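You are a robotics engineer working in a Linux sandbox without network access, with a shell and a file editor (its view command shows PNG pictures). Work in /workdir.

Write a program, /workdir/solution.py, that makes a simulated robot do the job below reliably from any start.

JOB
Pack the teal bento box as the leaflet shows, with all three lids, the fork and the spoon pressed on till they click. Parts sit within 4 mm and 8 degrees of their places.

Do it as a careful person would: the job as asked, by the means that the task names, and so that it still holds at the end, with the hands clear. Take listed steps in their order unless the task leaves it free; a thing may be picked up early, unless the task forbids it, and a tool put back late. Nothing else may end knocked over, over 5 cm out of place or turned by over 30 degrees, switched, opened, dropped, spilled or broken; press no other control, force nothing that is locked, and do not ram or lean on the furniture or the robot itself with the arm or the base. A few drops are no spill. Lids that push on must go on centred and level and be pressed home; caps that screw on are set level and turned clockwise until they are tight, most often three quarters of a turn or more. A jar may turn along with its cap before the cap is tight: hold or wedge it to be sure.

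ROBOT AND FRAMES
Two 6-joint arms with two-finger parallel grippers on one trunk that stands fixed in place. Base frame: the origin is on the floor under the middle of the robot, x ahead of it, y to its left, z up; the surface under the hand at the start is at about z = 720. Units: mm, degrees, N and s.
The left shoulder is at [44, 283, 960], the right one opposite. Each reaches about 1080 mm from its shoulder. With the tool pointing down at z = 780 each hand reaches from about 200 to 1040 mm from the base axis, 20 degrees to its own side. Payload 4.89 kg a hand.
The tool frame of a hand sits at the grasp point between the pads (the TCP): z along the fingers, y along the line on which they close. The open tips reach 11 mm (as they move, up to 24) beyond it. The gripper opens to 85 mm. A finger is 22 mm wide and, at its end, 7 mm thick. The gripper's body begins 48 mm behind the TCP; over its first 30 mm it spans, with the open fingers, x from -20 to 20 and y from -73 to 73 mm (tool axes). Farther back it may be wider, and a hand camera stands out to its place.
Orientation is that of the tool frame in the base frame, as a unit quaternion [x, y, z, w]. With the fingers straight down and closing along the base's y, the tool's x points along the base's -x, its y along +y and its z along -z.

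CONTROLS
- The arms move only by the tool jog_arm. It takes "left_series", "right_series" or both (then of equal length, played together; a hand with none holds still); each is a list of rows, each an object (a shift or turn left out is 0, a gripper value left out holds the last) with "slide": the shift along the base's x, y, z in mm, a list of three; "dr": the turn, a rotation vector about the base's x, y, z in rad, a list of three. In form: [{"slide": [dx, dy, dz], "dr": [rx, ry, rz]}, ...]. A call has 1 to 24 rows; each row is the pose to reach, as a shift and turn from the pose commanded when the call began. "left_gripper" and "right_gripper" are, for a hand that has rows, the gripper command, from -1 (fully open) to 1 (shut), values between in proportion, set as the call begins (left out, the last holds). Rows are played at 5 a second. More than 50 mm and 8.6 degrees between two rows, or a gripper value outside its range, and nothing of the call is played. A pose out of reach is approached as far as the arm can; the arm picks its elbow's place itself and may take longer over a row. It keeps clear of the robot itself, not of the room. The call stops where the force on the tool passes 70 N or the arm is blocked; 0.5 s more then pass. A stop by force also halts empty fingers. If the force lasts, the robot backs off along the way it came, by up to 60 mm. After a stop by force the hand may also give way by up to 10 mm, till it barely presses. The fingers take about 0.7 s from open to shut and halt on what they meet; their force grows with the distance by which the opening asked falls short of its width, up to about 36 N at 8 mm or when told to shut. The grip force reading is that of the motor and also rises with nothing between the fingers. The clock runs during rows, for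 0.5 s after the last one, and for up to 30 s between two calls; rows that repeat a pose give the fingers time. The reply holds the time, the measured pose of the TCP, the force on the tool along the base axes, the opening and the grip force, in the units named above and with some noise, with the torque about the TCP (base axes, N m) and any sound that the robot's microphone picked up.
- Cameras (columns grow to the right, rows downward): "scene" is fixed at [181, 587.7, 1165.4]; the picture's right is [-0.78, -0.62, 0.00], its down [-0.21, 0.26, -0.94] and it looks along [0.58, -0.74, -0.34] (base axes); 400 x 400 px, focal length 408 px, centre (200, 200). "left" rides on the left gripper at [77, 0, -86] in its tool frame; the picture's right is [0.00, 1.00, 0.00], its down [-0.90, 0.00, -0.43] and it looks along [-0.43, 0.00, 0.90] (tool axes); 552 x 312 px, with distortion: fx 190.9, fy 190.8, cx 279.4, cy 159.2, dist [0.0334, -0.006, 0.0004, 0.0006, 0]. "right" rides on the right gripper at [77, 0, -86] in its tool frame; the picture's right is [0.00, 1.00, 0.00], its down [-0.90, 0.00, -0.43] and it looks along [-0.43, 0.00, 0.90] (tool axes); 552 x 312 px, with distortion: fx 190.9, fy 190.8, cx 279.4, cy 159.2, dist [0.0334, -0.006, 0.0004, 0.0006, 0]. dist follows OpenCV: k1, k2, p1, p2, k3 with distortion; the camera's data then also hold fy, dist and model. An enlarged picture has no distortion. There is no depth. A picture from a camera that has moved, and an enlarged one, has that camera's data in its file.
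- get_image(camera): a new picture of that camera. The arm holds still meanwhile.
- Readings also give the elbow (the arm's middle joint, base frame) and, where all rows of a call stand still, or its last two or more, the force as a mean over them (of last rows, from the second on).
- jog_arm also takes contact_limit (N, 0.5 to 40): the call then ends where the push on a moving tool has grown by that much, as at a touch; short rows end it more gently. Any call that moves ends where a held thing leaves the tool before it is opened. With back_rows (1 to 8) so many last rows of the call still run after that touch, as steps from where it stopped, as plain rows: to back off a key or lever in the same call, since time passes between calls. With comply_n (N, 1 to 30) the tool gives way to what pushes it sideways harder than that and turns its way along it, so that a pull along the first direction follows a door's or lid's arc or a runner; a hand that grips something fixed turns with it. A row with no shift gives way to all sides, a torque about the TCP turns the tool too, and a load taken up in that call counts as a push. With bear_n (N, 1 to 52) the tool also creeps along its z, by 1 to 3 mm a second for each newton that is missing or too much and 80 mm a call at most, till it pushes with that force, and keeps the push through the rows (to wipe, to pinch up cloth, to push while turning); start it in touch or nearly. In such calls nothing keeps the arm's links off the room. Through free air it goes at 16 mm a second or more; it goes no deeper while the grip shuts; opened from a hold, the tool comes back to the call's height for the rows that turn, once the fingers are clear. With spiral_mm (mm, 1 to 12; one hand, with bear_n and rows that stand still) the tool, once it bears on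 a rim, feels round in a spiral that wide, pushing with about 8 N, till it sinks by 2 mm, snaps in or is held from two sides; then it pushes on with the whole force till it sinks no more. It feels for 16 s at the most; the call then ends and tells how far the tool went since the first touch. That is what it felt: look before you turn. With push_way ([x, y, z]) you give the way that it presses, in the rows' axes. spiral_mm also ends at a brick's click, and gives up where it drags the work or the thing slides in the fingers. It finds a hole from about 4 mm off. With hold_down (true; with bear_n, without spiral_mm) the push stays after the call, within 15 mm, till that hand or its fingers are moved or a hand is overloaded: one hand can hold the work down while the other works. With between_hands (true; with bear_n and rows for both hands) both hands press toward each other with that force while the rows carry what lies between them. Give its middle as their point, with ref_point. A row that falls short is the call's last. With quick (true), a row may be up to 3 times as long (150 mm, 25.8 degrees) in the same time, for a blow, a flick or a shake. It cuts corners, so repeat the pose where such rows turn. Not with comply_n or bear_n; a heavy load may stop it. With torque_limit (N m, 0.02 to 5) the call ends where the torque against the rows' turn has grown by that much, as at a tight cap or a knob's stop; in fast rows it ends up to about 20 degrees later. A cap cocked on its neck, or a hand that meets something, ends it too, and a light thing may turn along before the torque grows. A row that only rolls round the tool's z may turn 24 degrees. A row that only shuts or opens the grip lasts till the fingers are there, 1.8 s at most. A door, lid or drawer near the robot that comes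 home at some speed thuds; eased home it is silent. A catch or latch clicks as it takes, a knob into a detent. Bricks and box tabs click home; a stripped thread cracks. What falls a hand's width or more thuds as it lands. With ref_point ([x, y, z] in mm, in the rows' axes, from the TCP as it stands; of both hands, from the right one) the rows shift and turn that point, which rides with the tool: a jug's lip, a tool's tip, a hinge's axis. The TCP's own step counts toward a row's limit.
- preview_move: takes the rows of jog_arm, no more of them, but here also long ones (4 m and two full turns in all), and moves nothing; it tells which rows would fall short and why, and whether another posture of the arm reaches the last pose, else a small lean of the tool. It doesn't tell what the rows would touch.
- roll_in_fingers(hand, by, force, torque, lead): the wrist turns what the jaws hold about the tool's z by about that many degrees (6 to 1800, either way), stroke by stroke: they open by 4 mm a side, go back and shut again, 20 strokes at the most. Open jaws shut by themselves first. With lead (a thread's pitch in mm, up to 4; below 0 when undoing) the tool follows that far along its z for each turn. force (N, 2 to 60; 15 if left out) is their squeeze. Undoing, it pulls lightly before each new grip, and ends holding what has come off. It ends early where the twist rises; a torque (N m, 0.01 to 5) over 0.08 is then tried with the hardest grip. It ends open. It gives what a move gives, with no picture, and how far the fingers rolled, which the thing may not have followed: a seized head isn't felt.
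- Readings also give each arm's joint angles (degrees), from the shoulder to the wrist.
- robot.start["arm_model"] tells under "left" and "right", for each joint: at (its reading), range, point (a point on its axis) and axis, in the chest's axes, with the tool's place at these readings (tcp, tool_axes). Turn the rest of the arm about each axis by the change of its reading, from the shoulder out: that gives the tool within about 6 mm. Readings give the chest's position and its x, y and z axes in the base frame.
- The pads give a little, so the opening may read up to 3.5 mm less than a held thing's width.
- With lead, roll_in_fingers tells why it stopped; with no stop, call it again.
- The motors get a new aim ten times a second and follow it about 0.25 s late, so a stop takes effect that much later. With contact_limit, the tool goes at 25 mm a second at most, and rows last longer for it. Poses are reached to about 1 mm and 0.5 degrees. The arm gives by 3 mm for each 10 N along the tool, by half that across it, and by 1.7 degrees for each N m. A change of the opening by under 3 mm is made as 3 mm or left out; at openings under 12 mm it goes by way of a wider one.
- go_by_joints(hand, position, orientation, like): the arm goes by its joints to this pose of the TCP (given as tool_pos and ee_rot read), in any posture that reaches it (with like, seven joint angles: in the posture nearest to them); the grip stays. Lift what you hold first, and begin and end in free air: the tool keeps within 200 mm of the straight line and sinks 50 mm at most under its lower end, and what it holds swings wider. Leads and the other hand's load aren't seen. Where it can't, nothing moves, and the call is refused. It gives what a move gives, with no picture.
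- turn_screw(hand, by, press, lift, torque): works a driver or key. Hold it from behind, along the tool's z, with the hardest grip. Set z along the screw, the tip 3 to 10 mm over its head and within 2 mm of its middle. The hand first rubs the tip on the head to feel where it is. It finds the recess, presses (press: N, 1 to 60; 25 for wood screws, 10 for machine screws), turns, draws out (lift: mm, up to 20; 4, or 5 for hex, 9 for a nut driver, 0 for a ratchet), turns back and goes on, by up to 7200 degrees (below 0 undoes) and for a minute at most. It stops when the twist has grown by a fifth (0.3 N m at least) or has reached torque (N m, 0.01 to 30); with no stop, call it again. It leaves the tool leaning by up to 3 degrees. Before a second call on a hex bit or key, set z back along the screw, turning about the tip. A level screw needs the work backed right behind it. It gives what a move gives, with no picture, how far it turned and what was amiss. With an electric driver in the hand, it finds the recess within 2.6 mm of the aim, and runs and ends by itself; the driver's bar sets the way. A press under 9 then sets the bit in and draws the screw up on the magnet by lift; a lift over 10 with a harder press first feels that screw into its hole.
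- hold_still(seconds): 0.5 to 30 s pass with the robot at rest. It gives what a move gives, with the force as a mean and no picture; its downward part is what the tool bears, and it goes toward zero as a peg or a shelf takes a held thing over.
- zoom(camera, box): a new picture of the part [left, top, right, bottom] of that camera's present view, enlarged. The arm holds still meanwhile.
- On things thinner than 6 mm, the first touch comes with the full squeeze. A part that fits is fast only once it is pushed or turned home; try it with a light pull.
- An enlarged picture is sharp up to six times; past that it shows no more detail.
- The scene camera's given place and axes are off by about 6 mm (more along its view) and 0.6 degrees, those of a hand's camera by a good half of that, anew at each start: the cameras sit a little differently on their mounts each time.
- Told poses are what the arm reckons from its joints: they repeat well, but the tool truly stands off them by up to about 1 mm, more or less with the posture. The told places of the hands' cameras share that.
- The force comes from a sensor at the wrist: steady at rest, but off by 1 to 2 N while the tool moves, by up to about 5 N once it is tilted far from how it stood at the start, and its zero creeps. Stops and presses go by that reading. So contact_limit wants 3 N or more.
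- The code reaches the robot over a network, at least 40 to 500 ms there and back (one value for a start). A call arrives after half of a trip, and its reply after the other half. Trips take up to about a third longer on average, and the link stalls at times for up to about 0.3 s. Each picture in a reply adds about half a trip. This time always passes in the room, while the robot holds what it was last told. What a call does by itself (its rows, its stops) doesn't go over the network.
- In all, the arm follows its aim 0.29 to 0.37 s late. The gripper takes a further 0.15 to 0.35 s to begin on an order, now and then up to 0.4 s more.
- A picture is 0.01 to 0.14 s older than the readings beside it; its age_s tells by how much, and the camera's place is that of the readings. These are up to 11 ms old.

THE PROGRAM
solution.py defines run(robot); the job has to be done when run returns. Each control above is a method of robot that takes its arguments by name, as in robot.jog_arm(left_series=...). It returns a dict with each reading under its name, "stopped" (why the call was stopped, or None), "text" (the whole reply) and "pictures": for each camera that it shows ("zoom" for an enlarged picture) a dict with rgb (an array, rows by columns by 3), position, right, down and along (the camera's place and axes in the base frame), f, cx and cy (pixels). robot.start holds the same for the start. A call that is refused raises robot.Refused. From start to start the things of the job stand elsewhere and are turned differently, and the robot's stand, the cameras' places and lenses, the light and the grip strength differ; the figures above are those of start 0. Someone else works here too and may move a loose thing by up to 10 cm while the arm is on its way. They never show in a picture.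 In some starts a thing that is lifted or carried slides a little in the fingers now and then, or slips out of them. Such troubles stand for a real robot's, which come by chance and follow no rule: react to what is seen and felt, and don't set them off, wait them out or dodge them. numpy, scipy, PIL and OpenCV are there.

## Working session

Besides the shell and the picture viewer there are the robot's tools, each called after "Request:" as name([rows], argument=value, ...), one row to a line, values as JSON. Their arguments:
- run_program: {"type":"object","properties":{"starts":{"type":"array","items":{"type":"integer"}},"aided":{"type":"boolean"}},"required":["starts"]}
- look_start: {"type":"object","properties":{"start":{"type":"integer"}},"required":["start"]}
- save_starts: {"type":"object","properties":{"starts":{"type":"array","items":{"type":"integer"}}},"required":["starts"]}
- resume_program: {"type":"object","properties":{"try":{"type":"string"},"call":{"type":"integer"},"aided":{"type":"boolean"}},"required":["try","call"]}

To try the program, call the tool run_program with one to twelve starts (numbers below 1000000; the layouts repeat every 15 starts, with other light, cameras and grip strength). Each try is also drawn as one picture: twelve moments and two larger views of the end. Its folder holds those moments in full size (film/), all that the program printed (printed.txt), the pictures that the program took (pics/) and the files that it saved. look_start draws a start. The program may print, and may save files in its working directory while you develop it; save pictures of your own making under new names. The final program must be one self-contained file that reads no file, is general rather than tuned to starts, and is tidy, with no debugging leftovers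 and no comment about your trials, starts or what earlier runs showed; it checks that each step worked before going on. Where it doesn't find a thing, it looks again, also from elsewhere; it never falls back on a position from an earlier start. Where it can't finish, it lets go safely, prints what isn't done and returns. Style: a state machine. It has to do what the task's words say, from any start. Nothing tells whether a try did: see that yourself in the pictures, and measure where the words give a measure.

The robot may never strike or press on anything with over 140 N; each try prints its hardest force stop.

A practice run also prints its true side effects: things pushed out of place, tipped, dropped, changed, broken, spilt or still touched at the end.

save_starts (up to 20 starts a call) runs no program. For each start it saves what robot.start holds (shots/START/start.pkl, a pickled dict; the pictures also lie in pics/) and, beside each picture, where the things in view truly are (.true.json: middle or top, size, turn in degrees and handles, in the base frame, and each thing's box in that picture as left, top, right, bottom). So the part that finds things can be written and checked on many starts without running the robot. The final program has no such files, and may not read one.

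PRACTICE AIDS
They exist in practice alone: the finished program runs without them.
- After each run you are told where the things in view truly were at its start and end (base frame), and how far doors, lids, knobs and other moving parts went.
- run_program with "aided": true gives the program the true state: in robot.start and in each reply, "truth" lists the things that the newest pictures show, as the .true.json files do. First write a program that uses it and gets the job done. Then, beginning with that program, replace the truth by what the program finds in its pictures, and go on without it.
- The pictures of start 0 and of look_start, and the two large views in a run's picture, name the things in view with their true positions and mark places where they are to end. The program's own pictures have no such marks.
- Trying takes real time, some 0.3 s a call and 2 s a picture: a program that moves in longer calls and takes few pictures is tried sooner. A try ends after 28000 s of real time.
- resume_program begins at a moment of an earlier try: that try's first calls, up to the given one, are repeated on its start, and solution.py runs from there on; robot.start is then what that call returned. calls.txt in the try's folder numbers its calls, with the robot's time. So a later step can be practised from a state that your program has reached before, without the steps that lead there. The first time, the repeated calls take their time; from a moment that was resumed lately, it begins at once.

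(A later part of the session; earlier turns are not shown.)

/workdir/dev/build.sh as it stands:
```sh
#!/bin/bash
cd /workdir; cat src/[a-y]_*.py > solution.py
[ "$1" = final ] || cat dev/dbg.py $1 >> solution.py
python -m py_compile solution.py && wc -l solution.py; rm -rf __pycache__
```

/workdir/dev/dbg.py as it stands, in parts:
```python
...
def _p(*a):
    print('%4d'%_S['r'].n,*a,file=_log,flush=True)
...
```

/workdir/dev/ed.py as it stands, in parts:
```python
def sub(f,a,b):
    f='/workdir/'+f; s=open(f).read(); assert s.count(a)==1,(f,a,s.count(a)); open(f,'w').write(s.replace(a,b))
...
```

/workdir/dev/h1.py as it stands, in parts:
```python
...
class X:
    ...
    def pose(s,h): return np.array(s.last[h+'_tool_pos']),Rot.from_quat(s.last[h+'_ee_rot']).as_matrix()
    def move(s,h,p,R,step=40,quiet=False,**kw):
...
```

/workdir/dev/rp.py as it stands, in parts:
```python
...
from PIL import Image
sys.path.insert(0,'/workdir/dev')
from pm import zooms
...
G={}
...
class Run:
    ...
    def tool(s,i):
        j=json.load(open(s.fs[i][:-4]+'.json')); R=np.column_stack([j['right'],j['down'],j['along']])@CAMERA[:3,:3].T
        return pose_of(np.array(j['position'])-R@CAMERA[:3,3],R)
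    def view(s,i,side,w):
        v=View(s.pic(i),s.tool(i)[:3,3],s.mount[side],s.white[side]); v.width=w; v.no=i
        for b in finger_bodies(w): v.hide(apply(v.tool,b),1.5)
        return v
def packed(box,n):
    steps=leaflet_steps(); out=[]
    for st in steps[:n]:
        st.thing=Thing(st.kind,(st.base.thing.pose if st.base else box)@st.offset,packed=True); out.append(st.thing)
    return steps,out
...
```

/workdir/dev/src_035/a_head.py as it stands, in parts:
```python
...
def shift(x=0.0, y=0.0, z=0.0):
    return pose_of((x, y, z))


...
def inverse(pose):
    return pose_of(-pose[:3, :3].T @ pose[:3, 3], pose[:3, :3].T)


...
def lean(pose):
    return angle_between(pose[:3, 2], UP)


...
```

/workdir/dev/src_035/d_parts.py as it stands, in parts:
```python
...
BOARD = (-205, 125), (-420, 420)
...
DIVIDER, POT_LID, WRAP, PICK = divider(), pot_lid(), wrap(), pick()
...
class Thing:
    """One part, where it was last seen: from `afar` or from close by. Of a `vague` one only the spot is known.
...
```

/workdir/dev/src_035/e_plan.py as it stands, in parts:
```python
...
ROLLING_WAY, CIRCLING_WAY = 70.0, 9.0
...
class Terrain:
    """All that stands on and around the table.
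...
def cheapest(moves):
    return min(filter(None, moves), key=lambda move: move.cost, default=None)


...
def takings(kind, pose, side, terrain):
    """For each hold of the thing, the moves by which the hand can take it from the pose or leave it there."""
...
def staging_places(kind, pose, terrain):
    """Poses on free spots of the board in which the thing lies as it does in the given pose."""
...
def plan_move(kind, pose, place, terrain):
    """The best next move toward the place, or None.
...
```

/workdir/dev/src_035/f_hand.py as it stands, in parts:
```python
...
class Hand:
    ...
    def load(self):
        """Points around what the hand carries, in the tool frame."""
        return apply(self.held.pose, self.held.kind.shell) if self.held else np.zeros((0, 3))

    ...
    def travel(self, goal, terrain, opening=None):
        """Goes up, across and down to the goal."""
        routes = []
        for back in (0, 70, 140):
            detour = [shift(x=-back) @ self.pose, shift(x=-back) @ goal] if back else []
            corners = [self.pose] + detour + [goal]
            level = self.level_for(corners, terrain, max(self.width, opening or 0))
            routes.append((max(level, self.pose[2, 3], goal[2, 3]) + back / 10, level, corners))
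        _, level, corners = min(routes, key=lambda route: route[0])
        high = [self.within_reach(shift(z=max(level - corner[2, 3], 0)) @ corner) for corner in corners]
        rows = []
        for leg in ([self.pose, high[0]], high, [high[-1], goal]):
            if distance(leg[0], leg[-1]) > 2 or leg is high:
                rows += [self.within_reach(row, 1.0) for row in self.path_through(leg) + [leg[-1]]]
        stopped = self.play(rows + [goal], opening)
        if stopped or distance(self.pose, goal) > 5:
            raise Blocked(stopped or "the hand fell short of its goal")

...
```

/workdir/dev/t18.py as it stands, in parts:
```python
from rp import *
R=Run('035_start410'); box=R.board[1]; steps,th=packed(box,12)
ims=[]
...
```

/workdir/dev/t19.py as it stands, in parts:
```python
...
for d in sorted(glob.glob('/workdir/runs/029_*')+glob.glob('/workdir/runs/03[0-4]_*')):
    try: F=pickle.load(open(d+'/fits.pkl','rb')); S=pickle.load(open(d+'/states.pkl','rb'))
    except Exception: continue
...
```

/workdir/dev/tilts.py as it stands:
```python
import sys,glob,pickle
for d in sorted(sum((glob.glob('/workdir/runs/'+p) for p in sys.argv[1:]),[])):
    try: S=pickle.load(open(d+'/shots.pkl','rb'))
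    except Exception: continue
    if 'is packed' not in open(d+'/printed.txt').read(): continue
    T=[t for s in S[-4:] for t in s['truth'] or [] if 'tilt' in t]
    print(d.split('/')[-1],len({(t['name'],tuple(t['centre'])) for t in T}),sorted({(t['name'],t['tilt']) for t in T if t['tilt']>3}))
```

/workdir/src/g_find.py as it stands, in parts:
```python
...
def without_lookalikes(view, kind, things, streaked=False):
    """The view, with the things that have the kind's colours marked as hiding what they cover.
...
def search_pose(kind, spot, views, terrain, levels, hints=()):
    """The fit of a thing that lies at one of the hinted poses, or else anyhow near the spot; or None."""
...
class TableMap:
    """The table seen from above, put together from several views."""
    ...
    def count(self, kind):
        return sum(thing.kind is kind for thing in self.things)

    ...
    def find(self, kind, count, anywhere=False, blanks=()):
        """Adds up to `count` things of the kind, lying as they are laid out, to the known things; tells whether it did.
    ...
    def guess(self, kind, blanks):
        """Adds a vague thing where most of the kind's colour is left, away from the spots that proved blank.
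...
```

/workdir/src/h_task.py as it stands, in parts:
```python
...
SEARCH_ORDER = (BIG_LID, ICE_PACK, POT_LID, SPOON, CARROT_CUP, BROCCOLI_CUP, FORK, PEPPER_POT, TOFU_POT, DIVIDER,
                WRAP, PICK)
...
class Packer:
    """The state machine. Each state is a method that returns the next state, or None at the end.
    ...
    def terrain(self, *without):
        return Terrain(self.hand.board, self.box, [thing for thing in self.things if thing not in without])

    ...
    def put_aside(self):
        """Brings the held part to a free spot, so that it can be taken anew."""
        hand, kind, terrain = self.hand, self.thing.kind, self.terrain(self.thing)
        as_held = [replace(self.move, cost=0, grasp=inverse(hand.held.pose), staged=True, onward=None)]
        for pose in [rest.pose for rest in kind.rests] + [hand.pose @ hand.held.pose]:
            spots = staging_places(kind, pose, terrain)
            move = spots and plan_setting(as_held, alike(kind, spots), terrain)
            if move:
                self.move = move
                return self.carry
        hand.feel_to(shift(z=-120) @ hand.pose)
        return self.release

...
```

```bash
cd /workdir && python - <<'E'
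import sys
sys.path.insert(0,'/workdir/dev')
from ed import *
F='src/f_hand.py'
sub(F,'''        """Goes up, across and down to the goal."""
        routes = []
        for back in (0, 70, 140):
            detour = [shift(x=-back) @ self.pose, shift(x=-back) @ goal] if back else []
''','''        """Goes up, across and down to the goal, at need round the leaflet. A load stays over the board on that detour."""
        routes, front = [], terrain.board[0, 3] + BOARD[0][0] + ROLLING_WAY if self.held else -np.inf
        for back in (0, 70, 140):
            detour = [shift(x=-np.clip(end[0, 3] - front, 0, back)) @ end for end in (self.pose, goal) if back]
''')
E
cat > dev/t23.py <<'E'
"""Offline: can each part, held over its seat, be put aside?"""
from rp import *
import types,time
for d in sorted(glob.glob('/workdir/runs/031_*'))[int(sys.argv[1])::2]:
    S=pickle.load(open(d+'/states.pkl','rb')); out=[]; done=set()
    for st in S:
        if st['name']!='choose': continue
        n=sum(t[3] for t in st['things'])
        if n in done or n>=16 or n not in(2,4,7,8,10,12,13,14): continue
        done.add(n); th=[Thing(G[t[0]],t[1],packed=t[3]) for t in st['things']]; steps,pk=packed(st['box'],16); step=steps[n]
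        cand=[t for t in th if not t.packed and t.kind is step.kind]
        if not cand: continue
        thing=cand[0]; T=Terrain(st['board'],st['box'],[t for t in th if t is not thing]); place=step.thing.pose@shift(z=step.short)
        ms=[m for side in(1,-1) for mm in takings(step.kind,place,side,T) for m in mm]
        m=plan_move(step.kind,thing.pose,place,T)
        if m is None or m.staged or m.onward: m=cheapest(ms)
        P=Packer.__new__(Packer); P.thing,P.move,P.things,P.box=thing,m,th,st['box']
        P.hand=types.SimpleNamespace(board=st['board'],held=Thing(step.kind,inverse(m.grasp)),pose=shift(z=25)@(m.place if m.place is not None else place)@m.grasp,feel_to=lambda *a:0)
        nxt=P.put_aside(); out.append('%s:%s'%(step.kind.name[:7],'%.0f@%d,%d%s'%(P.move.cost,*(P.move.place-st['box'])[:2,3],'' if lean(P.move.place)<5 else 'L') if nxt==P.carry else 'NONE'))
    print(d[-3:],' '.join(out),flush=True)
E
cd dev; (python t23.py 0 > /tmp/o1 2>&1 & python t23.py 1 > /tmp/o2 2>&1; wait); cat /tmp/o1 /tmp/o2 | cut -c1-220
```

```text
243 pepper :2@-82,301 pot lid:1@-166,265 broccol:1@-106,301 wrap:1@-169,155 pick:8@-69,195L big lid:1@-139,257 ice pac:1@-128,281 fork:NONE
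245 pepper :1@-120,-166 pot lid:2@-82,253 broccol:1@0,181 wrap:2@-169,155 pick:4@-127,136 big lid:2@51,-354 ice pac:4@-128,221 fork:NONE
247 pepper :3@-95,-166 pot lid:1@-131,265 broccol:2@-131,265 wrap:2@-134,262 pick:2@-20,160 big lid:2@15,-259 ice pac:2@-128,280 fork:NONE
249 pepper :3@-166,373 pot lid:1@-143,217 broccol:1@-167,241 wrap:2@-122,214 pick:2@-128,136 big lid:2@51,-355 ice pac:3@-128,281 fork:NONE
251 pepper :2@-143,-142 pot lid:1@-167,205 broccol:1@-157,312 wrap:2@-38,178 pick:2@-130,231 big lid:2@15,-259 ice pac:4@-130,219 fork:NONE
253 pepper :2@60,-166 pot lid:1@-167,361 broccol:1@48,264 wrap:1@81,166 pick:1@-20,160 big lid:1@-139,257 ice pac:1@-127,281 fork:NONE
244 pepper :2@-142,230 pot lid:2@73,216 broccol:1@-105,361 wrap:1@-168,383 pick:1@-79,232 big lid:1@49,-355 ice pac:3@16,-222 fork:NONE
246 pepper :1@-118,-383 pot lid:1@-132,180 broccol:2@-132,372 wrap:1@-75,262 pick:8@-117,171L big lid:1@-140,256 ice pac:2@-129,280 fork:NONE
248 pepper :1@-119,-166 pot lid:1@-95,361 broccol:1@-35,169 wrap:1@-38,178 pick:4@-92,220 big lid:1@-139,257 ice pac:1@-115,184 fork:NONE
250 pepper :2@-132,132 pot lid:1@-168,168 broccol:1@-36,180 wrap:1@-111,345 pick:8@-142,134L big lid:1@51,-355 ice pac:2@15,-223 fork:NONE
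252 pepper :2@-120,-166 pot lid:1@-154,373 broccol:1@-36,169 wrap:1@70,178 pick:1@-92,220 big lid:1@-139,257 ice pac:1@-128,185 fork:NONE
254 pepper :1@-119,133 pot lid:1@-129,374 broccol:1@-107,-165 wrap:1@58,179 pick:1@-128,-54 big lid:1@51,-354 ice pac:1@-32,185 fork:NONE
```

```bash
cd /workdir && python - <<'E'
import sys
sys.path.insert(0,'/workdir/dev')
from ed import *
sub('src/h_task.py','''        for pose in [rest.pose for rest in kind.rests] + [hand.pose @ hand.held.pose]:
            spots = staging_places(kind, pose, terrain)
''','''        for pose, height in product([rest.pose for rest in kind.rests] + [hand.pose @ hand.held.pose], (0, 4)):
            spots = [shift(z=height) @ spot for spot in staging_places(kind, pose, terrain)]
''')
E
cd dev; (python t23.py 0 > /tmp/o1 2>&1 & python t23.py 1 > /tmp/o2 2>&1; wait); cat /tmp/o1 /tmp/o2 | grep -o "pick:[^ ]*\|fork:[^ ]*" | tr '\n' ' '
cat > t24.py <<'E'
"""406/410: does the survey and examine find a seated pick again?"""
from rp import *
for run,first,n,ex in(('035_start406',88,10,None),('035_start406',100,10,None),('035_start410',99,11,95)):
    R=Run(run); box=R.board[1]; steps,th=packed(box,12)
    vs=[R.view(i,1 if R.tool(i)[1,3]>box[1,3]+0 else -1,85) for i in range(first,first+8)]
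    sides=[1 if np.mean([R.tool(i)[1,3] for i in range(k,k+4)])>box[1,3] else -1 for k in(first,first+4)]
    vs=[R.view(first+k,sides[k//4],85) for k in range(8)]
    table=TableMap(vs,box,box,th[:n])
    for kind in SEARCH_ORDER:
        need=sum(s.kind is kind for s in steps)
        if table.count(kind)<need: table.find(kind,need-table.count(kind))
    blanks=[]
    for k in range(3):
        if table.guess(PICK,blanks): t=table.things.pop(); blanks.append(t.middle); print(run,'guess',t.middle,'home',th[n].middle)
    if ex:
        vs=[without_lookalikes(R.view(i,1,85),PICK,th[:n],True) for i in range(ex,ex+4)]
        f=search_pose(PICK,th[n].middle,vs,Terrain(box,box,th[:n]),[720,729,737],[th[n].pose]); print('examine',f.match,(f.pose-th[n].pose)[:3,3],lean(f.pose))
E
python t24.py
```

```text
pick:8@-69,195L fork:1@-104,185 pick:8@-98,160L fork:2@-128,185 pick:2@-20,160 fork:2@-129,208 pick:2@-128,136 fork:1@15,-211 pick:2@-130,231 fork:2@-129,184 pick:1@-20,160 fork:1@-115,185 pick:1@-79,232 fork:1@27,-210 pick:8@-117,171L fork:1@-129,184 pick:8@-99,160L fork:1@15,-211 pick:8@-142,134L fork:1@27,-211 pick:1@-92,220 fork:1@-128,184 pick:1@-128,-54 fork:1@15,-210 035_start406 guess [880.6 -54.3 773.6] home [883.6 -53.2 754.8]
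035_start406 guess [918.6 -64.1 736.1] home [883.6 -53.2 754.8]
035_start406 guess [864.6 -50.3 751.1] home [883.6 -53.2 754.8]
035_start406 guess [882.6 -54.2 761.6] home [883.6 -53.2 754.8]
035_start406 guess [ 770.7 -102.6  736.1] home [883.6 -53.2 754.8]
035_start410 guess [864.  -10.4 761.7] home [859.   -5.4 754.9]
035_start410 guess [884.  -16.4 736.2] home [859.   -5.4 754.9]
035_start410 guess [844.    9.6 751.2] home [859.   -5.4 754.9]
examine 0.71 [-0.4 -0.4  0. ] 0.00011459347208369784
```

```bash
cd /workdir && cat > dev/x_miss.py <<'E'
# ---- injected misses (development only) ----
import os as _os
_n=int(_os.getcwd().split('start')[-1]) if 'start' in _os.getcwd() else 0
_plan={502:{"tofu pot's lid":3,"big lid":3},503:{"back wrap's pick":3,"fork":3},504:{"front wrap":3,"spoon":3,"pepper pot":1},505:{"carrot cup":3,"ice pack":3,"front wrap's pick":1}}.get(_n,{})
_sd=Packer.set_down
def _msd(self):
    if _plan.get(self.step.name) and not self.move.staged:
        _plan[self.step.name]-=1; _p('  INJECT miss',self.step.name); keep=self.move.place; self.move.place=shift(x=-7 if self.step.offset[0,3]>0 else 7)@keep
        try: return _sd(self)
        finally: self.move.place=keep
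    return _sd(self)
_msd.__name__='set_down'; Packer.set_down=_msd
def _stop(self,name):
    return self.troubles>=20 or (self.step is not None and self.step.tries>=10) or self.robot.n>800
_S['stop']=_stop
E
dev/build.sh dev/x_miss.py; rm -rf dev/src_036; cp -r src dev/src_036
```

```text
2585 solution.py
```

Request:
run_program(starts=[402,406,408,410,502,503,504,505], aided=true)

```text
start 402: the program ran to its end; ended at 1043 s after 500 calls; force stops 0; side effects: none; picture: runs/036_start402/film.png
truly, at the start (base frame, mm): green box divider middle [817.0, 365.0, 747.0], turned -90.0 degrees; green box divider middle [817.0, 330.0, 747.0], turned -90.0 degrees; tofu spread pot middle [910.0, 241.0, 743.0], turned 163.0 degrees; pepper spread pot middle [877.0, 165.0, 743.0], turned -90.0 degrees; green broccoli cup middle [837.0, 266.0, 747.0], turned -8.0 degrees; yellow carrot cup middle [728.0, 152.0, 747.0], turned -179.0 degrees; pinwheel wrap middle [708.0, 274.0, 742.0], turned 127.0 degrees; red food pick middle [782.0, 190.0, 735.0], turned 89.0 degrees; pinwheel wrap middle [598.0, 24.0, 742.0], turned 26.0 degrees; red food pick middle [696.0, -130.0, 735.0], turned -179.0 degrees; blue ice pack middle [605.0, -126.0, 738.0], turned 82.0 degrees; purple pot lid middle [666.0, 371.0, 734.0], turned 32.0 degrees; purple pot lid middle [590.0, 135.0, 734.0], turned 24.0 degrees; green bento lid middle [829.0, -310.0, 746.0], turned -90.0 degrees; orange lunch fork middle [697.0, -306.0, 741.0], turned -90.0 degrees; pink lunch spoon middle [637.0, -306.0, 741.0], turned -90.0 degrees
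truly, at the end (base frame, mm): green box divider middle [799.0, 7.0, 751.0], turned -90.0 degrees; green box divider middle [798.0, -67.0, 751.0], turned -90.0 degrees; tofu spread pot middle [762.0, -106.0, 747.0], turned -98.0 degrees; pepper spread pot middle [836.0, -105.0, 747.0], turned -89.0 degrees; green broccoli cup middle [761.0, -30.0, 751.0], turned -61.0 degrees; yellow carrot cup middle [835.0, -29.0, 751.0], turned -166.0 degrees; pinwheel wrap middle [762.0, 45.0, 746.0], turned 89.0 degrees; red food pick middle [836.0, 46.0, 755.0], turned 77.0 degrees; pinwheel wrap middle [836.0, 46.0, 746.0], turned 84.0 degrees; red food pick middle [762.0, 45.0, 755.0], turned 72.0 degrees; blue ice pack middle [847.0, -30.0, 791.0], turned 90.0 degrees; purple pot lid middle [762.0, -106.0, 760.0], turned 76.0 degrees; purple pot lid middle [836.0, -105.0, 760.0], turned -165.0 degrees; green bento lid middle [798.0, -30.0, 789.0], turned -90.0 degrees; orange lunch fork middle [766.0, -31.0, 791.0], turned -90.0 degrees; pink lunch spoon middle [734.0, -31.0, 791.0], turned -90.0 degrees
Trouble: stopped in row 6 (left hand): the held thing left the tool; the commanded pose is now the measured one
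The box is packed.

start 406: the program ran to its end; ended at 976 s after 442 calls; force stops 0; side effects: none; picture: runs/036_start406/film.png
truly, at the start (base frame, mm): green box divider middle [867.0, 265.0, 747.0], turned -90.0 degrees; green box divider middle [867.0, 230.0, 747.0], turned -90.0 degrees; tofu spread pot middle [986.0, 177.0, 739.0], turned 94.0 degrees; pepper spread pot middle [936.0, 46.0, 743.0], turned 36.0 degrees; green broccoli cup middle [863.0, 158.0, 747.0], turned -81.0 degrees; yellow carrot cup middle [664.0, 218.0, 747.0], turned -14.0 degrees; pinwheel wrap middle [652.0, -99.0, 742.0], turned 2.0 degrees; red food pick middle [769.0, 103.0, 735.0], turned 91.0 degrees; pinwheel wrap middle [822.0, 83.0, 742.0], turned 77.0 degrees; red food pick middle [835.0, 37.0, 735.0], turned -84.0 degrees; blue ice pack middle [674.0, -224.0, 738.0], turned 32.0 degrees; purple pot lid middle [744.0, 191.0, 734.0], turned 78.0 degrees; purple pot lid middle [650.0, 43.0, 734.0], turned 167.0 degrees; green bento lid middle [901.0, -454.0, 746.0], turned -88.0 degrees; orange lunch fork middle [747.0, -406.0, 741.0], turned -90.0 degrees; pink lunch spoon middle [687.0, -406.0, 741.0], turned -90.0 degrees
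truly, at the end (base frame, mm): green box divider middle [849.0, -92.0, 751.0], turned -90.0 degrees; green box divider middle [849.0, -166.0, 751.0], turned -90.0 degrees; tofu spread pot middle [812.0, -204.0, 747.0], turned 23.0 degrees; green broccoli cup middle [811.0, -129.0, 751.0], turned -111.0 degrees; yellow carrot cup middle [885.0, -129.0, 751.0], turned -108.0 degrees; pinwheel wrap middle [884.0, -55.0, 746.0], turned 51.0 degrees; red food pick middle [812.0, -55.0, 755.0], turned 74.0 degrees; pinwheel wrap middle [812.0, -54.0, 746.0], turned 80.0 degrees; red food pick middle [884.0, -55.0, 755.0], turned -170.0 degrees; blue ice pack middle [897.0, -129.0, 791.0], turned 90.0 degrees; purple pot lid middle [812.0, -204.0, 760.0], turned 119.0 degrees; purple pot lid middle [887.0, -204.0, 760.0], turned 97.0 degrees; green bento lid middle [848.0, -130.0, 789.0], turned -90.0 degrees; orange lunch fork middle [816.0, -131.0, 791.0], turned -90.0 degrees; pink lunch spoon middle [784.0, -131.0, 791.0], turned -90.0 degrees; red pusher middle [742.0, 440.0, 763.0], turned -90.0 degrees
The box is packed.

start 408: the program ran to its end; ended at 819 s after 401 calls; force stops 0; side effects: none; picture: runs/036_start408/film.png
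truly, at the start (base frame, mm): green box divider middle [817.0, 315.0, 747.0], turned -90.0 degrees; green box divider middle [817.0, 280.0, 747.0], turned -90.0 degrees; tofu spread pot middle [935.0, 203.0, 739.0], turned 64.0 degrees; pepper spread pot middle [877.0, 115.0, 743.0], turned -90.0 degrees; green broccoli cup middle [790.0, 229.0, 747.0], turned -61.0 degrees; yellow carrot cup middle [653.0, 279.0, 747.0], turned 172.0 degrees; pinwheel wrap middle [708.0, 134.0, 742.0], turned 92.0 degrees; red food pick middle [817.0, 121.0, 735.0], turned -127.0 degrees; pinwheel wrap middle [581.0, 254.0, 739.0], turned 21.0 degrees; red food pick middle [790.0, 61.0, 735.0], turned 173.0 degrees; blue ice pack middle [614.0, -195.0, 738.0], turned 57.0 degrees; purple pot lid middle [586.0, -45.0, 732.0], turned -91.0 degrees; purple pot lid middle [616.0, 93.0, 734.0], turned -103.0 degrees; green bento lid middle [829.0, -360.0, 746.0], turned -90.0 degrees; orange lunch fork middle [697.0, -356.0, 741.0], turned -90.0 degrees; pink lunch spoon middle [637.0, -356.0, 741.0], turned -90.0 degrees
truly, at the end (base frame, mm): green box divider middle [799.0, -43.0, 751.0], turned -90.0 degrees; green box divider middle [798.0, -117.0, 751.0], turned -90.0 degrees; tofu spread pot middle [761.0, -155.0, 747.0], turned -10.0 degrees; pepper spread pot middle [836.0, -155.0, 747.0], turned -126.0 degrees; green broccoli cup middle [761.0, -81.0, 751.0], turned -129.0 degrees; yellow carrot cup middle [834.0, -80.0, 751.0], turned -174.0 degrees; pinwheel wrap middle [834.0, -6.0, 746.0], turned 114.0 degrees; red food pick middle [833.0, -6.0, 755.0], turned 118.0 degrees; pinwheel wrap middle [760.0, -5.0, 746.0], turned 20.0 degrees; red food pick middle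 [761.0, -6.0, 755.0], turned 148.0 degrees; blue ice pack middle [847.0, -81.0, 791.0], turned 90.0 degrees; purple pot lid middle [761.0, -155.0, 760.0], turned -106.0 degrees; purple pot lid middle [836.0, -155.0, 760.0], turned -106.0 degrees; green bento lid middle [798.0, -80.0, 789.0], turned -90.0 degrees; orange lunch fork middle [766.0, -81.0, 791.0], turned -90.0 degrees; pink lunch spoon middle [734.0, -81.0, 791.0], turned -90.0 degrees
The box is packed.

start 410: the program ran to its end; ended at 885 s after 467 calls; force stops 0; side effects: none; picture: runs/036_start410/film.png
truly, at the start (base frame, mm): green box divider middle [917.0, 315.0, 747.0], turned -90.0 degrees; green box divider middle [917.0, 280.0, 747.0], turned -90.0 degrees; tofu spread pot middle [1016.0, 196.0, 743.0], turned 151.0 degrees; pepper spread pot middle [977.0, 115.0, 743.0], turned -90.0 degrees; green broccoli cup middle [923.0, 202.0, 747.0], turned 116.0 degrees; yellow carrot cup middle [862.0, 88.0, 747.0], turned -123.0 degrees; pinwheel wrap middle [725.0, 266.0, 742.0], turned -12.0 degrees; red food pick middle [808.0, 98.0, 735.0], turned -87.0 degrees; pinwheel wrap middle [697.0, -41.0, 742.0], turned 25.0 degrees; red food pick middle [781.0, -110.0, 735.0], turned -2.0 degrees; blue ice pack middle [716.0, -160.0, 738.0], turned 173.0 degrees; purple pot lid middle [801.0, 224.0, 734.0], turned 3.0 degrees; purple pot lid middle [759.0, 40.0, 734.0], turned 152.0 degrees; green bento lid middle [929.0, -360.0, 746.0], turned -90.0 degrees; orange lunch fork middle [797.0, -356.0, 741.0], turned -90.0 degrees; pink lunch spoon middle [737.0, -356.0, 741.0], turned -90.0 degrees
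truly, at the end (base frame, mm): green box divider middle [899.0, -42.0, 751.0], turned -90.0 degrees; green box divider middle [899.0, -117.0, 751.0], turned -90.0 degrees; tofu spread pot middle [862.0, -155.0, 747.0], turned 125.0 degrees; green broccoli cup middle [861.0, -80.0, 751.0], turned 74.0 degrees; yellow carrot cup middle [935.0, -79.0, 751.0], turned -121.0 degrees; pinwheel wrap middle [934.0, -5.0, 746.0], turned 9.0 degrees; red food pick middle [934.0, -5.0, 755.0], turned 70.0 degrees; pinwheel wrap middle [861.0, -5.0, 746.0], turned 61.0 degrees; red food pick middle [861.0, -5.0, 755.0], turned 73.0 degrees; blue ice pack middle [947.0, -80.0, 791.0], turned 90.0 degrees; purple pot lid middle [862.0, -155.0, 760.0], turned 17.0 degrees; purple pot lid middle [936.0, -155.0, 760.0], turned 169.0 degrees; green bento lid middle [898.0, -80.0, 789.0], turned -90.0 degrees; orange lunch fork middle [866.0, -81.0, 791.0], turned -90.0 degrees; pink lunch spoon middle [834.0, -81.0, 791.0], turned -90.0 degrees; black sign middle [718.0, -665.0, 762.0], turned -90.0 degrees
The box is packed.

start 502: the program ran to its end; ended at 1106 s after 568 calls; force stops 0; side effects: none; picture: runs/036_start502/film.png
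truly, at the start (base frame, mm): green box divider middle [917.0, 265.0, 747.0], turned -90.0 degrees; green box divider middle [917.0, 230.0, 747.0], turned -90.0 degrees; tofu spread pot middle [1007.0, 170.0, 743.0], turned 73.0 degrees; pepper spread pot middle [977.0, 65.0, 743.0], turned -90.0 degrees; green broccoli cup middle [877.0, 168.0, 747.0], turned 50.0 degrees; yellow carrot cup middle [899.0, 31.0, 747.0], turned -143.0 degrees; pinwheel wrap middle [746.0, 223.0, 742.0], turned -94.0 degrees; red food pick middle [698.0, 54.0, 735.0], turned 62.0 degrees; pinwheel wrap middle [786.0, 41.0, 742.0], turned -46.0 degrees; red food pick middle [692.0, -20.0, 735.0], turned -103.0 degrees; blue ice pack middle [740.0, -266.0, 738.0], turned -111.0 degrees; purple pot lid middle [782.0, 142.0, 734.0], turned -65.0 degrees; purple pot lid middle [681.0, -81.0, 731.0], turned 1.0 degrees; green bento lid middle [929.0, -410.0, 746.0], turned -90.0 degrees; orange lunch fork middle [797.0, -406.0, 741.0], turned -90.0 degrees; pink lunch spoon middle [737.0, -406.0, 741.0], turned -90.0 degrees
truly, at the end (base frame, mm): green box divider middle [899.0, -93.0, 751.0], turned -90.0 degrees; green box divider middle [898.0, -166.0, 751.0], turned -90.0 degrees; tofu spread pot middle [863.0, -204.0, 747.0], turned 20.0 degrees; pepper spread pot middle [937.0, -204.0, 747.0], turned -179.0 degrees; green broccoli cup middle [860.0, -130.0, 751.0], turned 132.0 degrees; yellow carrot cup middle [934.0, -129.0, 751.0], turned -162.0 degrees; pinwheel wrap middle [934.0, -55.0, 746.0], turned -40.0 degrees; red food pick middle [862.0, -55.0, 755.0], turned 77.0 degrees; pinwheel wrap middle [862.0, -55.0, 746.0], turned -28.0 degrees; red food pick middle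 [933.0, -55.0, 755.0], turned -15.0 degrees; blue ice pack middle [948.0, -130.0, 790.0], turned -90.0 degrees; purple pot lid middle [863.0, -204.0, 760.0], turned -156.0 degrees; purple pot lid middle [937.0, -204.0, 760.0], turned 124.0 degrees; green bento lid middle [899.0, -130.0, 788.0], turned -90.0 degrees; orange lunch fork middle [867.0, -130.0, 790.0], turned -90.0 degrees; pink lunch spoon middle [835.0, -131.0, 790.0], turned -90.0 degrees
Trouble: the pot lid did not enter its seat
Trouble: the pot lid did not enter its seat
Trouble: the pot lid did not enter its seat
Trouble: the big lid did not enter its seat
The box is packed.

start 503: the program ran to its end; ended at 1127 s after 576 calls; force stops 0; side effects: none; picture: runs/036_start503/film.png
truly, at the start (base frame, mm): green box divider middle [817.0, 365.0, 747.0], turned -90.0 degrees; green box divider middle [817.0, 330.0, 747.0], turned -90.0 degrees; tofu spread pot middle [934.0, 250.0, 740.0], turned -5.0 degrees; pepper spread pot middle [580.0, 12.0, 740.0], turned 115.0 degrees; green broccoli cup middle [799.0, 276.0, 747.0], turned 139.0 degrees; yellow carrot cup middle [797.0, 165.0, 747.0], turned -90.0 degrees; pinwheel wrap middle [704.0, 202.0, 742.0], turned 93.0 degrees; red food pick middle [621.0, 67.0, 735.0], turned -115.0 degrees; pinwheel wrap middle [621.0, 311.0, 742.0], turned -60.0 degrees; red food pick middle [632.0, -54.0, 735.0], turned -86.0 degrees; blue ice pack middle [634.0, -115.0, 738.0], turned 169.0 degrees; purple pot lid middle [714.0, 272.0, 734.0], turned 167.0 degrees; purple pot lid middle [637.0, 125.0, 734.0], turned 90.0 degrees; green bento lid middle [829.0, -310.0, 746.0], turned -90.0 degrees; orange lunch fork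 middle [697.0, -306.0, 741.0], turned -90.0 degrees; pink lunch spoon middle [637.0, -306.0, 741.0], turned -90.0 degrees
truly, at the end (base frame, mm): green box divider middle [799.0, -67.0, 751.0], turned -90.0 degrees; green box divider middle [799.0, 8.0, 751.0], turned -90.0 degrees; tofu spread pot middle [763.0, -105.0, 747.0], turned -84.0 degrees; pepper spread pot middle [836.0, -104.0, 747.0], turned 133.0 degrees; green broccoli cup middle [761.0, -30.0, 751.0], turned 99.0 degrees; yellow carrot cup middle [835.0, -31.0, 751.0], turned -129.0 degrees; pinwheel wrap middle [835.0, 46.0, 746.0], turned 57.0 degrees; red food pick middle [836.0, 46.0, 755.0], turned 107.0 degrees; pinwheel wrap middle [762.0, 46.0, 746.0], turned -26.0 degrees; blue ice pack middle [848.0, -29.0, 791.0], turned -90.0 degrees; purple pot lid middle [763.0, -105.0, 760.0], turned -105.0 degrees; purple pot lid middle [836.0, -104.0, 760.0], turned 22.0 degrees; green bento lid middle [798.0, -30.0, 789.0], turned -90.0 degrees; orange lunch fork middle [766.0, -30.0, 791.0], turned -90.0 degrees; pink lunch spoon middle [734.0, -31.0, 791.0], turned -90.0 degrees; black sign middle [618.0, -615.0, 762.0], turned -90.0 degrees
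Trouble: stopped in row 8 (left hand): the held thing left the tool; the commanded pose is now the measured one
Trouble: stopped in row 8 (left hand): the held thing left the tool; the commanded pose is now the measured one
Trouble: the pick did not enter its seat
Trouble: the pick did not enter its seat
Trouble: the pick did not enter its seat
Trouble: the fork did not enter its seat
Trouble: the fork did not enter its seat
Trouble: the fork did not enter its seat
The box is packed.

start 504: the program ran to its end; ended at 1202 s after 612 calls; force stops 0; side effects: none; picture: runs/036_start504/film.png
truly, at the start (base frame, mm): green box divider middle [917.0, 365.0, 747.0], turned -90.0 degrees; green box divider middle [917.0, 330.0, 747.0], turned -90.0 degrees; tofu spread pot middle [1015.0, 264.0, 743.0], turned -62.0 degrees; pepper spread pot middle [1001.0, 178.0, 743.0], turned 75.0 degrees; green broccoli cup middle [897.0, 260.0, 747.0], turned -90.0 degrees; yellow carrot cup middle [908.0, 144.0, 747.0], turned -161.0 degrees; pinwheel wrap middle [817.0, 260.0, 742.0], turned -90.0 degrees; red food pick middle [692.0, 144.0, 735.0], turned 82.0 degrees; pinwheel wrap middle [825.0, 148.0, 742.0], turned -137.0 degrees; red food pick middle [693.0, 97.0, 735.0], turned 102.0 degrees; blue ice pack middle [696.0, -21.0, 738.0], turned -98.0 degrees; purple pot lid middle [743.0, 269.0, 734.0], turned -104.0 degrees; purple pot lid middle [800.0, 397.0, 732.0], turned 94.0 degrees; green bento lid middle [970.0, -387.0, 746.0], turned -34.0 degrees; orange lunch fork middle [797.0, -306.0, 741.0], turned -90.0 degrees; pink lunch spoon middle [737.0, -306.0, 741.0], turned -90.0 degrees
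truly, at the end (base frame, mm): green box divider middle [898.0, 7.0, 751.0], turned -90.0 degrees; green box divider middle [898.0, -66.0, 751.0], turned -90.0 degrees; tofu spread pot middle [862.0, -104.0, 747.0], turned -90.0 degrees; pepper spread pot middle [936.0, -104.0, 747.0], turned -4.0 degrees; green broccoli cup middle [861.0, -30.0, 751.0], turned -132.0 degrees; yellow carrot cup middle [935.0, -30.0, 751.0], turned -170.0 degrees; pinwheel wrap middle [862.0, 47.0, 746.0], turned 80.0 degrees; red food pick middle [862.0, 47.0, 755.0], turned 75.0 degrees; pinwheel wrap middle [935.0, 47.0, 746.0], turned 130.0 degrees; red food pick middle [935.0, 46.0, 755.0], turned 106.0 degrees; blue ice pack middle [947.0, -30.0, 791.0], turned -90.0 degrees; purple pot lid middle [936.0, -104.0, 760.0], turned 160.0 degrees; purple pot lid middle [862.0, -104.0, 760.0], turned -9.0 degrees; green bento lid middle [898.0, -29.0, 789.0], turned -90.0 degrees; orange lunch fork middle [866.0, -30.0, 791.0], turned -90.0 degrees; pink lunch spoon middle [834.0, -30.0, 791.0], turned -90.0 degrees
Trouble: the spoon did not enter its seat
Trouble: the spoon did not enter its seat
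Trouble: the spoon did not enter its seat
Trouble: the spoon did not enter its seat
The box is packed.

start 505: the program ran to its end; ended at 1087 s after 551 calls; force stops 0; side effects: none; picture: runs/036_start505/film.png
truly, at the start (base frame, mm): green box divider middle [867.0, 365.0, 747.0], turned -90.0 degrees; green box divider middle [867.0, 330.0, 747.0], turned -90.0 degrees; tofu spread pot middle [969.0, 266.0, 743.0], turned -18.0 degrees; pepper spread pot middle [923.0, 178.0, 743.0], turned 37.0 degrees; green broccoli cup middle [756.0, 205.0, 747.0], turned -81.0 degrees; yellow carrot cup middle [847.0, 210.0, 747.0], turned 176.0 degrees; pinwheel wrap middle [752.0, 354.0, 742.0], turned -110.0 degrees; red food pick middle [655.0, 292.0, 735.0], turned 77.0 degrees; pinwheel wrap middle [631.0, -93.0, 739.0], turned 61.0 degrees; red food pick middle [705.0, -117.0, 735.0], turned -25.0 degrees; blue ice pack middle [834.0, -209.0, 738.0], turned 173.0 degrees; purple pot lid middle [643.0, 45.0, 734.0], turned 20.0 degrees; purple pot lid middle [647.0, 147.0, 734.0], turned 46.0 degrees; green bento lid middle [942.0, -378.0, 745.0], turned -159.0 degrees; orange lunch fork middle [747.0, -306.0, 741.0], turned -90.0 degrees; pink lunch spoon middle [687.0, -306.0, 741.0], turned -90.0 degrees
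truly, at the end (base frame, mm): green box divider middle [848.0, 7.0, 751.0], turned -90.0 degrees; green box divider middle [849.0, -66.0, 751.0], turned -90.0 degrees; tofu spread pot middle [812.0, -105.0, 747.0], turned -37.0 degrees; pepper spread pot middle [887.0, -104.0, 747.0], turned -7.0 degrees; green broccoli cup middle [811.0, -29.0, 751.0], turned -35.0 degrees; yellow carrot cup middle [885.0, -29.0, 751.0], turned 126.0 degrees; pinwheel wrap middle [886.0, 45.0, 746.0], turned 175.0 degrees; red food pick middle [886.0, 45.0, 755.0], turned 102.0 degrees; pinwheel wrap middle [812.0, 45.0, 746.0], turned 87.0 degrees; red food pick middle [812.0, 45.0, 755.0], turned 77.0 degrees; blue ice pack middle [899.0, -29.0, 790.0], turned -90.0 degrees; purple pot lid middle [887.0, -104.0, 760.0], turned 53.0 degrees; purple pot lid middle [812.0, -105.0, 760.0], turned 49.0 degrees; green bento lid middle [848.0, -29.0, 788.0], turned -90.0 degrees; orange lunch fork middle [816.0, -30.0, 790.0], turned -90.0 degrees; pink lunch spoon middle [784.0, -30.0, 790.0], turned -90.0 degrees
Trouble: the pick did not enter its seat
Trouble: the ice pack did not enter its seat
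Trouble: the ice pack did not enter its seat
Trouble: the ice pack did not enter its seat
The box is packed.
```

```bash
cd /workdir; python dev/tilts.py '036_*'; python dev/audit.py 036 | cut -c1-200 | head -30; for s in 502 503 504 505; do echo "== $s"; awk '/INJECT/{f=1} f' runs/036_start$s/log.txt | grep -E "=====|!!|INJECT|PUSH|SLIDE|examined|->|  box|snap" | cut -c1-110 | sed 's/  */ /g' | awk '/INJECT/{n=0} {n++} n<12' | head -48; done
```

```text
036_start402 16 []
036_start406 16 []
036_start408 16 []
036_start410 16 []
036_start502 16 []
036_start503 16 []
036_start504 16 []
036_start505 16 []
402 498 snaps 11111  sv3 ex2 in3 ho0 mr0 pa0 {'pepper pot': 2, 'tofu pot': 2} 137:DROP
406 440 snaps 11111  sv1 ex0 in2 ho0 mr0 pa0 {'tofu pot': 3} 
408 399 snaps 11111  sv1 ex0 in2 ho0 mr0 pa0  
410 465 snaps 11111  sv1 ex0 in3 ho0 mr0 pa0 {'pepper pot': 2, "tofu pot's lid": 2} 
502 566 snaps 11111  sv1 ex0 in6 ho0 mr0 pa1 {'tofu pot': 2, "tofu pot's lid": 2, 'big lid': 3} 189:pot lid miss | 196:pot lid miss | 203:pot lid miss | 459:big lid miss
503 574 snaps 11111  sv2 ex1 in6 ho0 mr0 pa2 {'broccoli cup': 2, "front wrap's pick": 3, 'fork': 2} 206:DROP | 268:DROP | 324:pick miss | 331:pick miss | 338:pick miss | 477:fork miss | 484:fork miss 
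504 610 snaps 11111  sv1 ex0 in8 ho0 mr0 pa1 {'pepper pot': 2, 'front wrap': 4, 'big lid': 2, 'spoon': 2} 530:spoon miss | 537:spoon miss | 544:spoon miss | 579:spoon miss
505 549 snaps 11111  sv1 ex0 in6 ho0 mr0 pa1 {'carrot cup': 4, 'ice pack': 2} 368:pick miss | 381:judged pick [2.8, 0.0, 0.0] | 433:ice pack miss | 440:ice pack miss | 447:ice pack miss
== 502
 186 INJECT miss tofu pot's lid
 189 !! Blocked('the pot lid did not enter its seat')
 191 -> carry pot lid
 193 INJECT miss tofu pot's lid
 196 !! Blocked('the pot lid did not enter its seat')
 198 -> carry pot lid
 200 INJECT miss tofu pot's lid
 203 !! Blocked('the pot lid did not enter its seat')
 205 -> put_aside pot lid
 205 -> carry pot lid
 216 judged pot lid [351.6 -27.4 0. ] False -> choose
 224 box [-0. 0. 0.] rot [-0. -0. -0.]
 224 judged pot lid [351.6 -27.4 0. ] False -> choose
 224 ===== tofu pot's lid try 2 R cost 9.1 w 53.6 room 14.0 tilt 0 0 [764.1 133.8 733.7]
 239 judged pot lid [ 0.9 -0. 0. ] False -> press
 242 r {'contact_limit': 35} [ 861.8 -205.1 788.6] F [-2.4 -0.8 4. ] w 0.0 24.5 heard: snap | stopped i
 247 judged pot lid [ 0.8 -0. 0. ] True -> choose
 409 INJECT miss big lid
 418 judged big lid [7.1 1.7 2.8] False -> choose
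 426 box [-0. 0. 0.] rot [-0. -0. -0.]
 426 judged big lid [7.1 1.7 2.8] False -> choose
 426 ===== big lid try 2 R cost 4.4 w 12 room 14.0 tilt 16 16 [ 903.7 -130.7 790.9]
 433 INJECT miss big lid
 442 judged big lid [ 5.7 -0. 0. ] False -> choose
 450 box [-0. 0. 0.] rot [-0. -0. -0.]
 450 judged big lid [ 5.7 -0. 0. ] False -> choose
 450 ===== big lid try 3 R cost 3.2 w 12 room 14.0 tilt 8 8 [ 902.4 -130.7 789.2]
 456 INJECT miss big lid
 459 !! Blocked('the big lid did not enter its seat')
 461 -> carry big lid
 472 judged big lid [ 0.3 -0. 0. ] False -> press
 475 r {'contact_limit': 38} [ 903.8 -128.7 830.1] F [-1. 0.4 3.9] w 0.0 25.3 heard: snap | stopped i
 480 judged big lid [ 0. -1.5 0. ] True -> choose
 488 box [0.9 0.2 0. ] rot [-0. -0. -0.1]
 488 ===== ice pack try 1 R cost 9.4 w 46 room 14.0 tilt 21 24 [ 739.1 -266.6 735.9]
 506 judged ice pack [ 0.4 -0. 0.2] True -> choose
 506 ===== fork try 1 R cost 6.0 w 13 room 11.6 tilt 8 8 [ 796.2 -407.2 741.4]
 524 judged fork [0.7 2.2 0. ] False -> press
== 503
 321 INJECT miss back wrap's pick
 324 !! Blocked('the pick did not enter its seat')
 326 -> carry pick
 328 INJECT miss back wrap's pick
 331 !! Blocked('the pick did not enter its seat')
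 333 -> carry pick
 335 INJECT miss back wrap's pick
 338 !! Blocked('the pick did not enter its seat')
 340 -> put_aside pick
 340 -> carry pick
 352 judged pick [188. -19.4 90. ] False -> choose
 363 box [-0. 0. -0.] rot [0. 0. 0.]
 363 judged pick [188. -19.4 90. ] False -> choose
 365 ===== back wrap's pick try 2 R cost 11.6 w 12.7 room 14.0 tilt 56 34 [667.3 129.8 735.4]
 381 judged pick [1.4 0. 0. ] True -> choose
 382 ===== front wrap's pick try 1 L cost 16.0 w 12.7 room 2.7 tilt 55 34 [632.1 -53.4 734.9]
 387 ===== front wrap's pick try 2 L cost 17.5 staged w 12.7 room 1.9 tilt 2 3 [631.8 -52.4 735.1]
 474 INJECT miss fork
 477 !! Blocked('the fork did not enter its seat')
 479 -> carry fork
 481 INJECT miss fork
 484 !! Blocked('the fork did not enter its seat')
 486 -> carry fork
 488 INJECT miss fork
 491 !! Blocked('the fork did not enter its seat')
 493 -> put_aside fork
 493 -> carry fork
 504 judged fork [209. -57.7 44.6] False -> choose
 514 box [0.5 0.2 0. ] rot [ 0. 0. -0.1]
 514 judged fork [208.9 -57.7 44.6] False -> choose
 516 ===== fork try 2 R cost 9.1 w 13 room 14.0 tilt 0 0 [668.9 154.3 733.7]
 530 judged fork [0.8 1.9 0.1] False -> press
 533 r {'contact_limit': 35} [766. -17.4 819.5] F [0.7 0.7 3.5] w 0.0 21.9 heard: snap | stopped in row 
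 538 judged fork [0.6 0. 0.1] True -> choose
== 504
 103 INJECT miss pepper pot
 112 judged pepper pot [7.2 2.1 7.6] False -> choose
 120 box [ 0. 0. -0.] rot [ 0. 0. -0.]
 120 judged pepper pot [7.2 2.1 7.6] False -> choose
 122 ===== pepper pot try 2 R cost 11.5 w 47 room 6.3 tilt 14 16 [ 927.2 -104.8 749.6]
 137 judged pepper pot [ 0.6 -0. 0. ] True -> choose
 138 ===== tofu pot try 1 L cost 12.4 w 47 room 10.5 tilt 17 16 [1016. 262.8 742.4]
 156 judged tofu pot [0.6 0. 0. ] True -> choose
 157 ===== pepper pot's lid try 1 R cost 13.7 w 53.6 room 14.0 tilt 14 16 [743.7 268.5 736.5]
 176 judged pot lid [1.1 2.2 0. ] False -> press
 179 r {'contact_limit': 35} [ 939.2 -102.4 791.9] F [-1.3 0.1 3. ] w 0.0 23.0 heard: snap | stopped i
 276 INJECT miss front wrap
 285 judged wrap [6.8 3.1 7.4] False -> choose
 293 box [ 0. 0. -0.] rot [ 0. 0. -0.]
 293 judged wrap [6.8 3.1 7.4] False -> choose
 293 ===== front wrap try 2 L cost 5.5 w 42 room 7.5 tilt 7 0 [866.8 43.2 748.7]
 300 INJECT miss front wrap
 309 judged wrap [7. 3.4 8. ] False -> choose
 317 box [ 0. 0. -0.] rot [ 0. 0. -0.]
 317 judged wrap [7. 3.4 8. ] False -> choose
 317 ===== front wrap try 3 L cost 5.6 w 42 room 6.3 tilt 8 0 [867. 43.8 749. ]
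 324 INJECT miss front wrap
 333 judged wrap [5.7 2.7 6.9] False -> choose
 341 box [ 0. 0. -0.] rot [ 0. 0. -0.]
 341 judged wrap [5.7 2.7 6.9] False -> choose
 341 ===== front wrap try 4 L cost 5.2 w 42 room 7.3 tilt 7 0 [865.7 43.2 748.4]
 358 judged wrap [ 0.5 -0. 0. ] True -> choose
 358 ===== back wrap's pick try 1 L cost 15.9 w 12.7 room 11.9 tilt 49 42 [693.3 94.8 736.1]
 376 judged pick [0.7 1.3 0. ] True -> choose
 377 ===== front wrap's pick try 1 R cost 16.9 staged w 12.7 room 14.0 tilt 1 0 [691.8 143.3 736.1]
 397 judged pick [126.4 -19.4 90. ] False -> choose
 397 ===== front wrap's pick try 2 R cost 12.2 w 12.7 room 14.0 tilt 56 34 [767.2 130.3 735.7]
 527 INJECT miss spoon
 530 !! Blocked('the spoon did not enter its seat')
 532 -> carry spoon
 534 INJECT miss spoon
 537 !! Blocked('the spoon did not enter its seat')
 539 -> carry spoon
 541 INJECT miss spoon
 544 !! Blocked('the spoon did not enter its seat')
 546 -> put_aside spoon
 546 -> carry spoon
 558 judged spoon [228.7 -57.7 135.6] False -> choose
 568 box [0.5 0.1 0. ] rot [ 0. 0. -0.]
 568 judged spoon [228.9 -57.7 135.4] False -> choose
 570 ===== spoon try 2 R cost 9.4 w 13 room 14.0 tilt 8 8 [ 925.9 -240.9 734. ]
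 579 !! Blocked('the spoon did not enter its seat')
 581 -> carry spoon
== 505
 188 INJECT miss carrot cup
 197 judged carrot cup [6.3 3.7 7.7] False -> choose
 205 box [0. 0. 0.] rot [-0. 0. -0.]
 205 judged carrot cup [6.3 3.7 7.7] False -> choose
 207 ===== carrot cup try 2 R cost 8.7 w 47.5 room 6.3 tilt 12 16 [877.6 -29.6 754.8]
 213 INJECT miss carrot cup
 222 judged carrot cup [6.9 3.3 7.1] False -> choose
 232 box [0. 0. 0.] rot [-0. 0. -0.]
 232 judged carrot cup [6.9 3.3 7.1] False -> choose
 234 ===== carrot cup try 3 R cost 9.2 w 47.5 room 6.1 tilt 16 16 [877. -29.5 754.5]
 241 INJECT miss carrot cup
 250 judged carrot cup [7.7 3.9 7.6] False -> choose
 260 box [0. 0. 0.] rot [-0. 0. -0.]
 260 judged carrot cup [7.7 3.9 7.6] False -> choose
 262 ===== carrot cup try 4 R cost 9.7 w 47.5 room 5.2 tilt 16 16 [876.2 -29.7 755. ]
 277 judged carrot cup [0.4 0. 0. ] True -> choose
 278 ===== broccoli cup try 1 L cost 5.5 w 47.5 room 14.0 tilt 2 0 [756.6 205.9 745.9]
 296 judged broccoli cup [0.3 0.3 1.3] True -> choose
 296 ===== back wrap try 1 L cost 4.9 w 42 room 14.0 tilt 11 8 [751.7 355.4 743.1]
 314 judged wrap [0.7 0. 0. ] True -> choose
 315 ===== front wrap try 1 R cost 4.1 w 42 room 14.0 tilt 9 0 [631.1 -93.3 737.3]
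 365 INJECT miss front wrap's pick
 368 !! Blocked('the pick did not enter its seat')
 370 -> carry pick
 381 judged pick [2.8 0. 0. ] True -> choose
 391 box [0. 0. 0.] rot [-0. 0. -0.]
 393 ===== big lid try 1 R cost 3.0 w 12 room 14.0 tilt 7 8 [ 941.9 -377.9 744.7]
 412 judged big lid [0.2 0. 0. ] False -> press
 415 r {'contact_limit': 38} [854.6 -27.5 830.3] F [0.1 0.2 3.2] w 0.0 23.8 heard: snap | stopped in row 
 420 judged big lid [ 0. -1.6 0. ] True -> choose
 420 ===== ice pack try 1 R cost 19.2 w 46 room 1.8 tilt 18 16 [ 832.8 -209.2 739.3]
 430 INJECT miss ice pack
 433 !! Blocked('the ice pack did not enter its seat')
 435 -> carry ice pack
 437 INJECT miss ice pack
 440 !! Blocked('the ice pack did not enter its seat')
 442 -> carry ice pack
 444 INJECT miss ice pack
 447 !! Blocked('the ice pack did not enter its seat')
 449 -> put_aside ice pack
 449 -> carry ice pack
 460 judged ice pack [225.7 -52.1 45. ] False -> choose
 470 box [0.8 0.2 0. ] rot [-0. 0. -0.]
 470 judged ice pack [225.4 -52.1 45.1] False -> choose
 472 ===== ice pack try 2 R cost 7.3 w 46 room 14.0 tilt 16 16 [ 862.9 -252.5 738. ]
 487 judged ice pack [2.2 0. 0. ] True -> choose
 487 ===== fork try 1 R cost 5.7 w 13 room 14.0 tilt 8 8 [ 746.6 -306.8 742.3]
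 505 judged fork [0.1 2.5 0.2] False -> press
```

```bash
cd /workdir && dev/build.sh final && grep -cE '^.{126,}$' solution.py; grep -nE "_S\[|INJECT|pickle|truth" solution.py; diff -rq src dev/src_036; cp solution.py dev/final_037.py
```

```text
2457 solution.py
0
```

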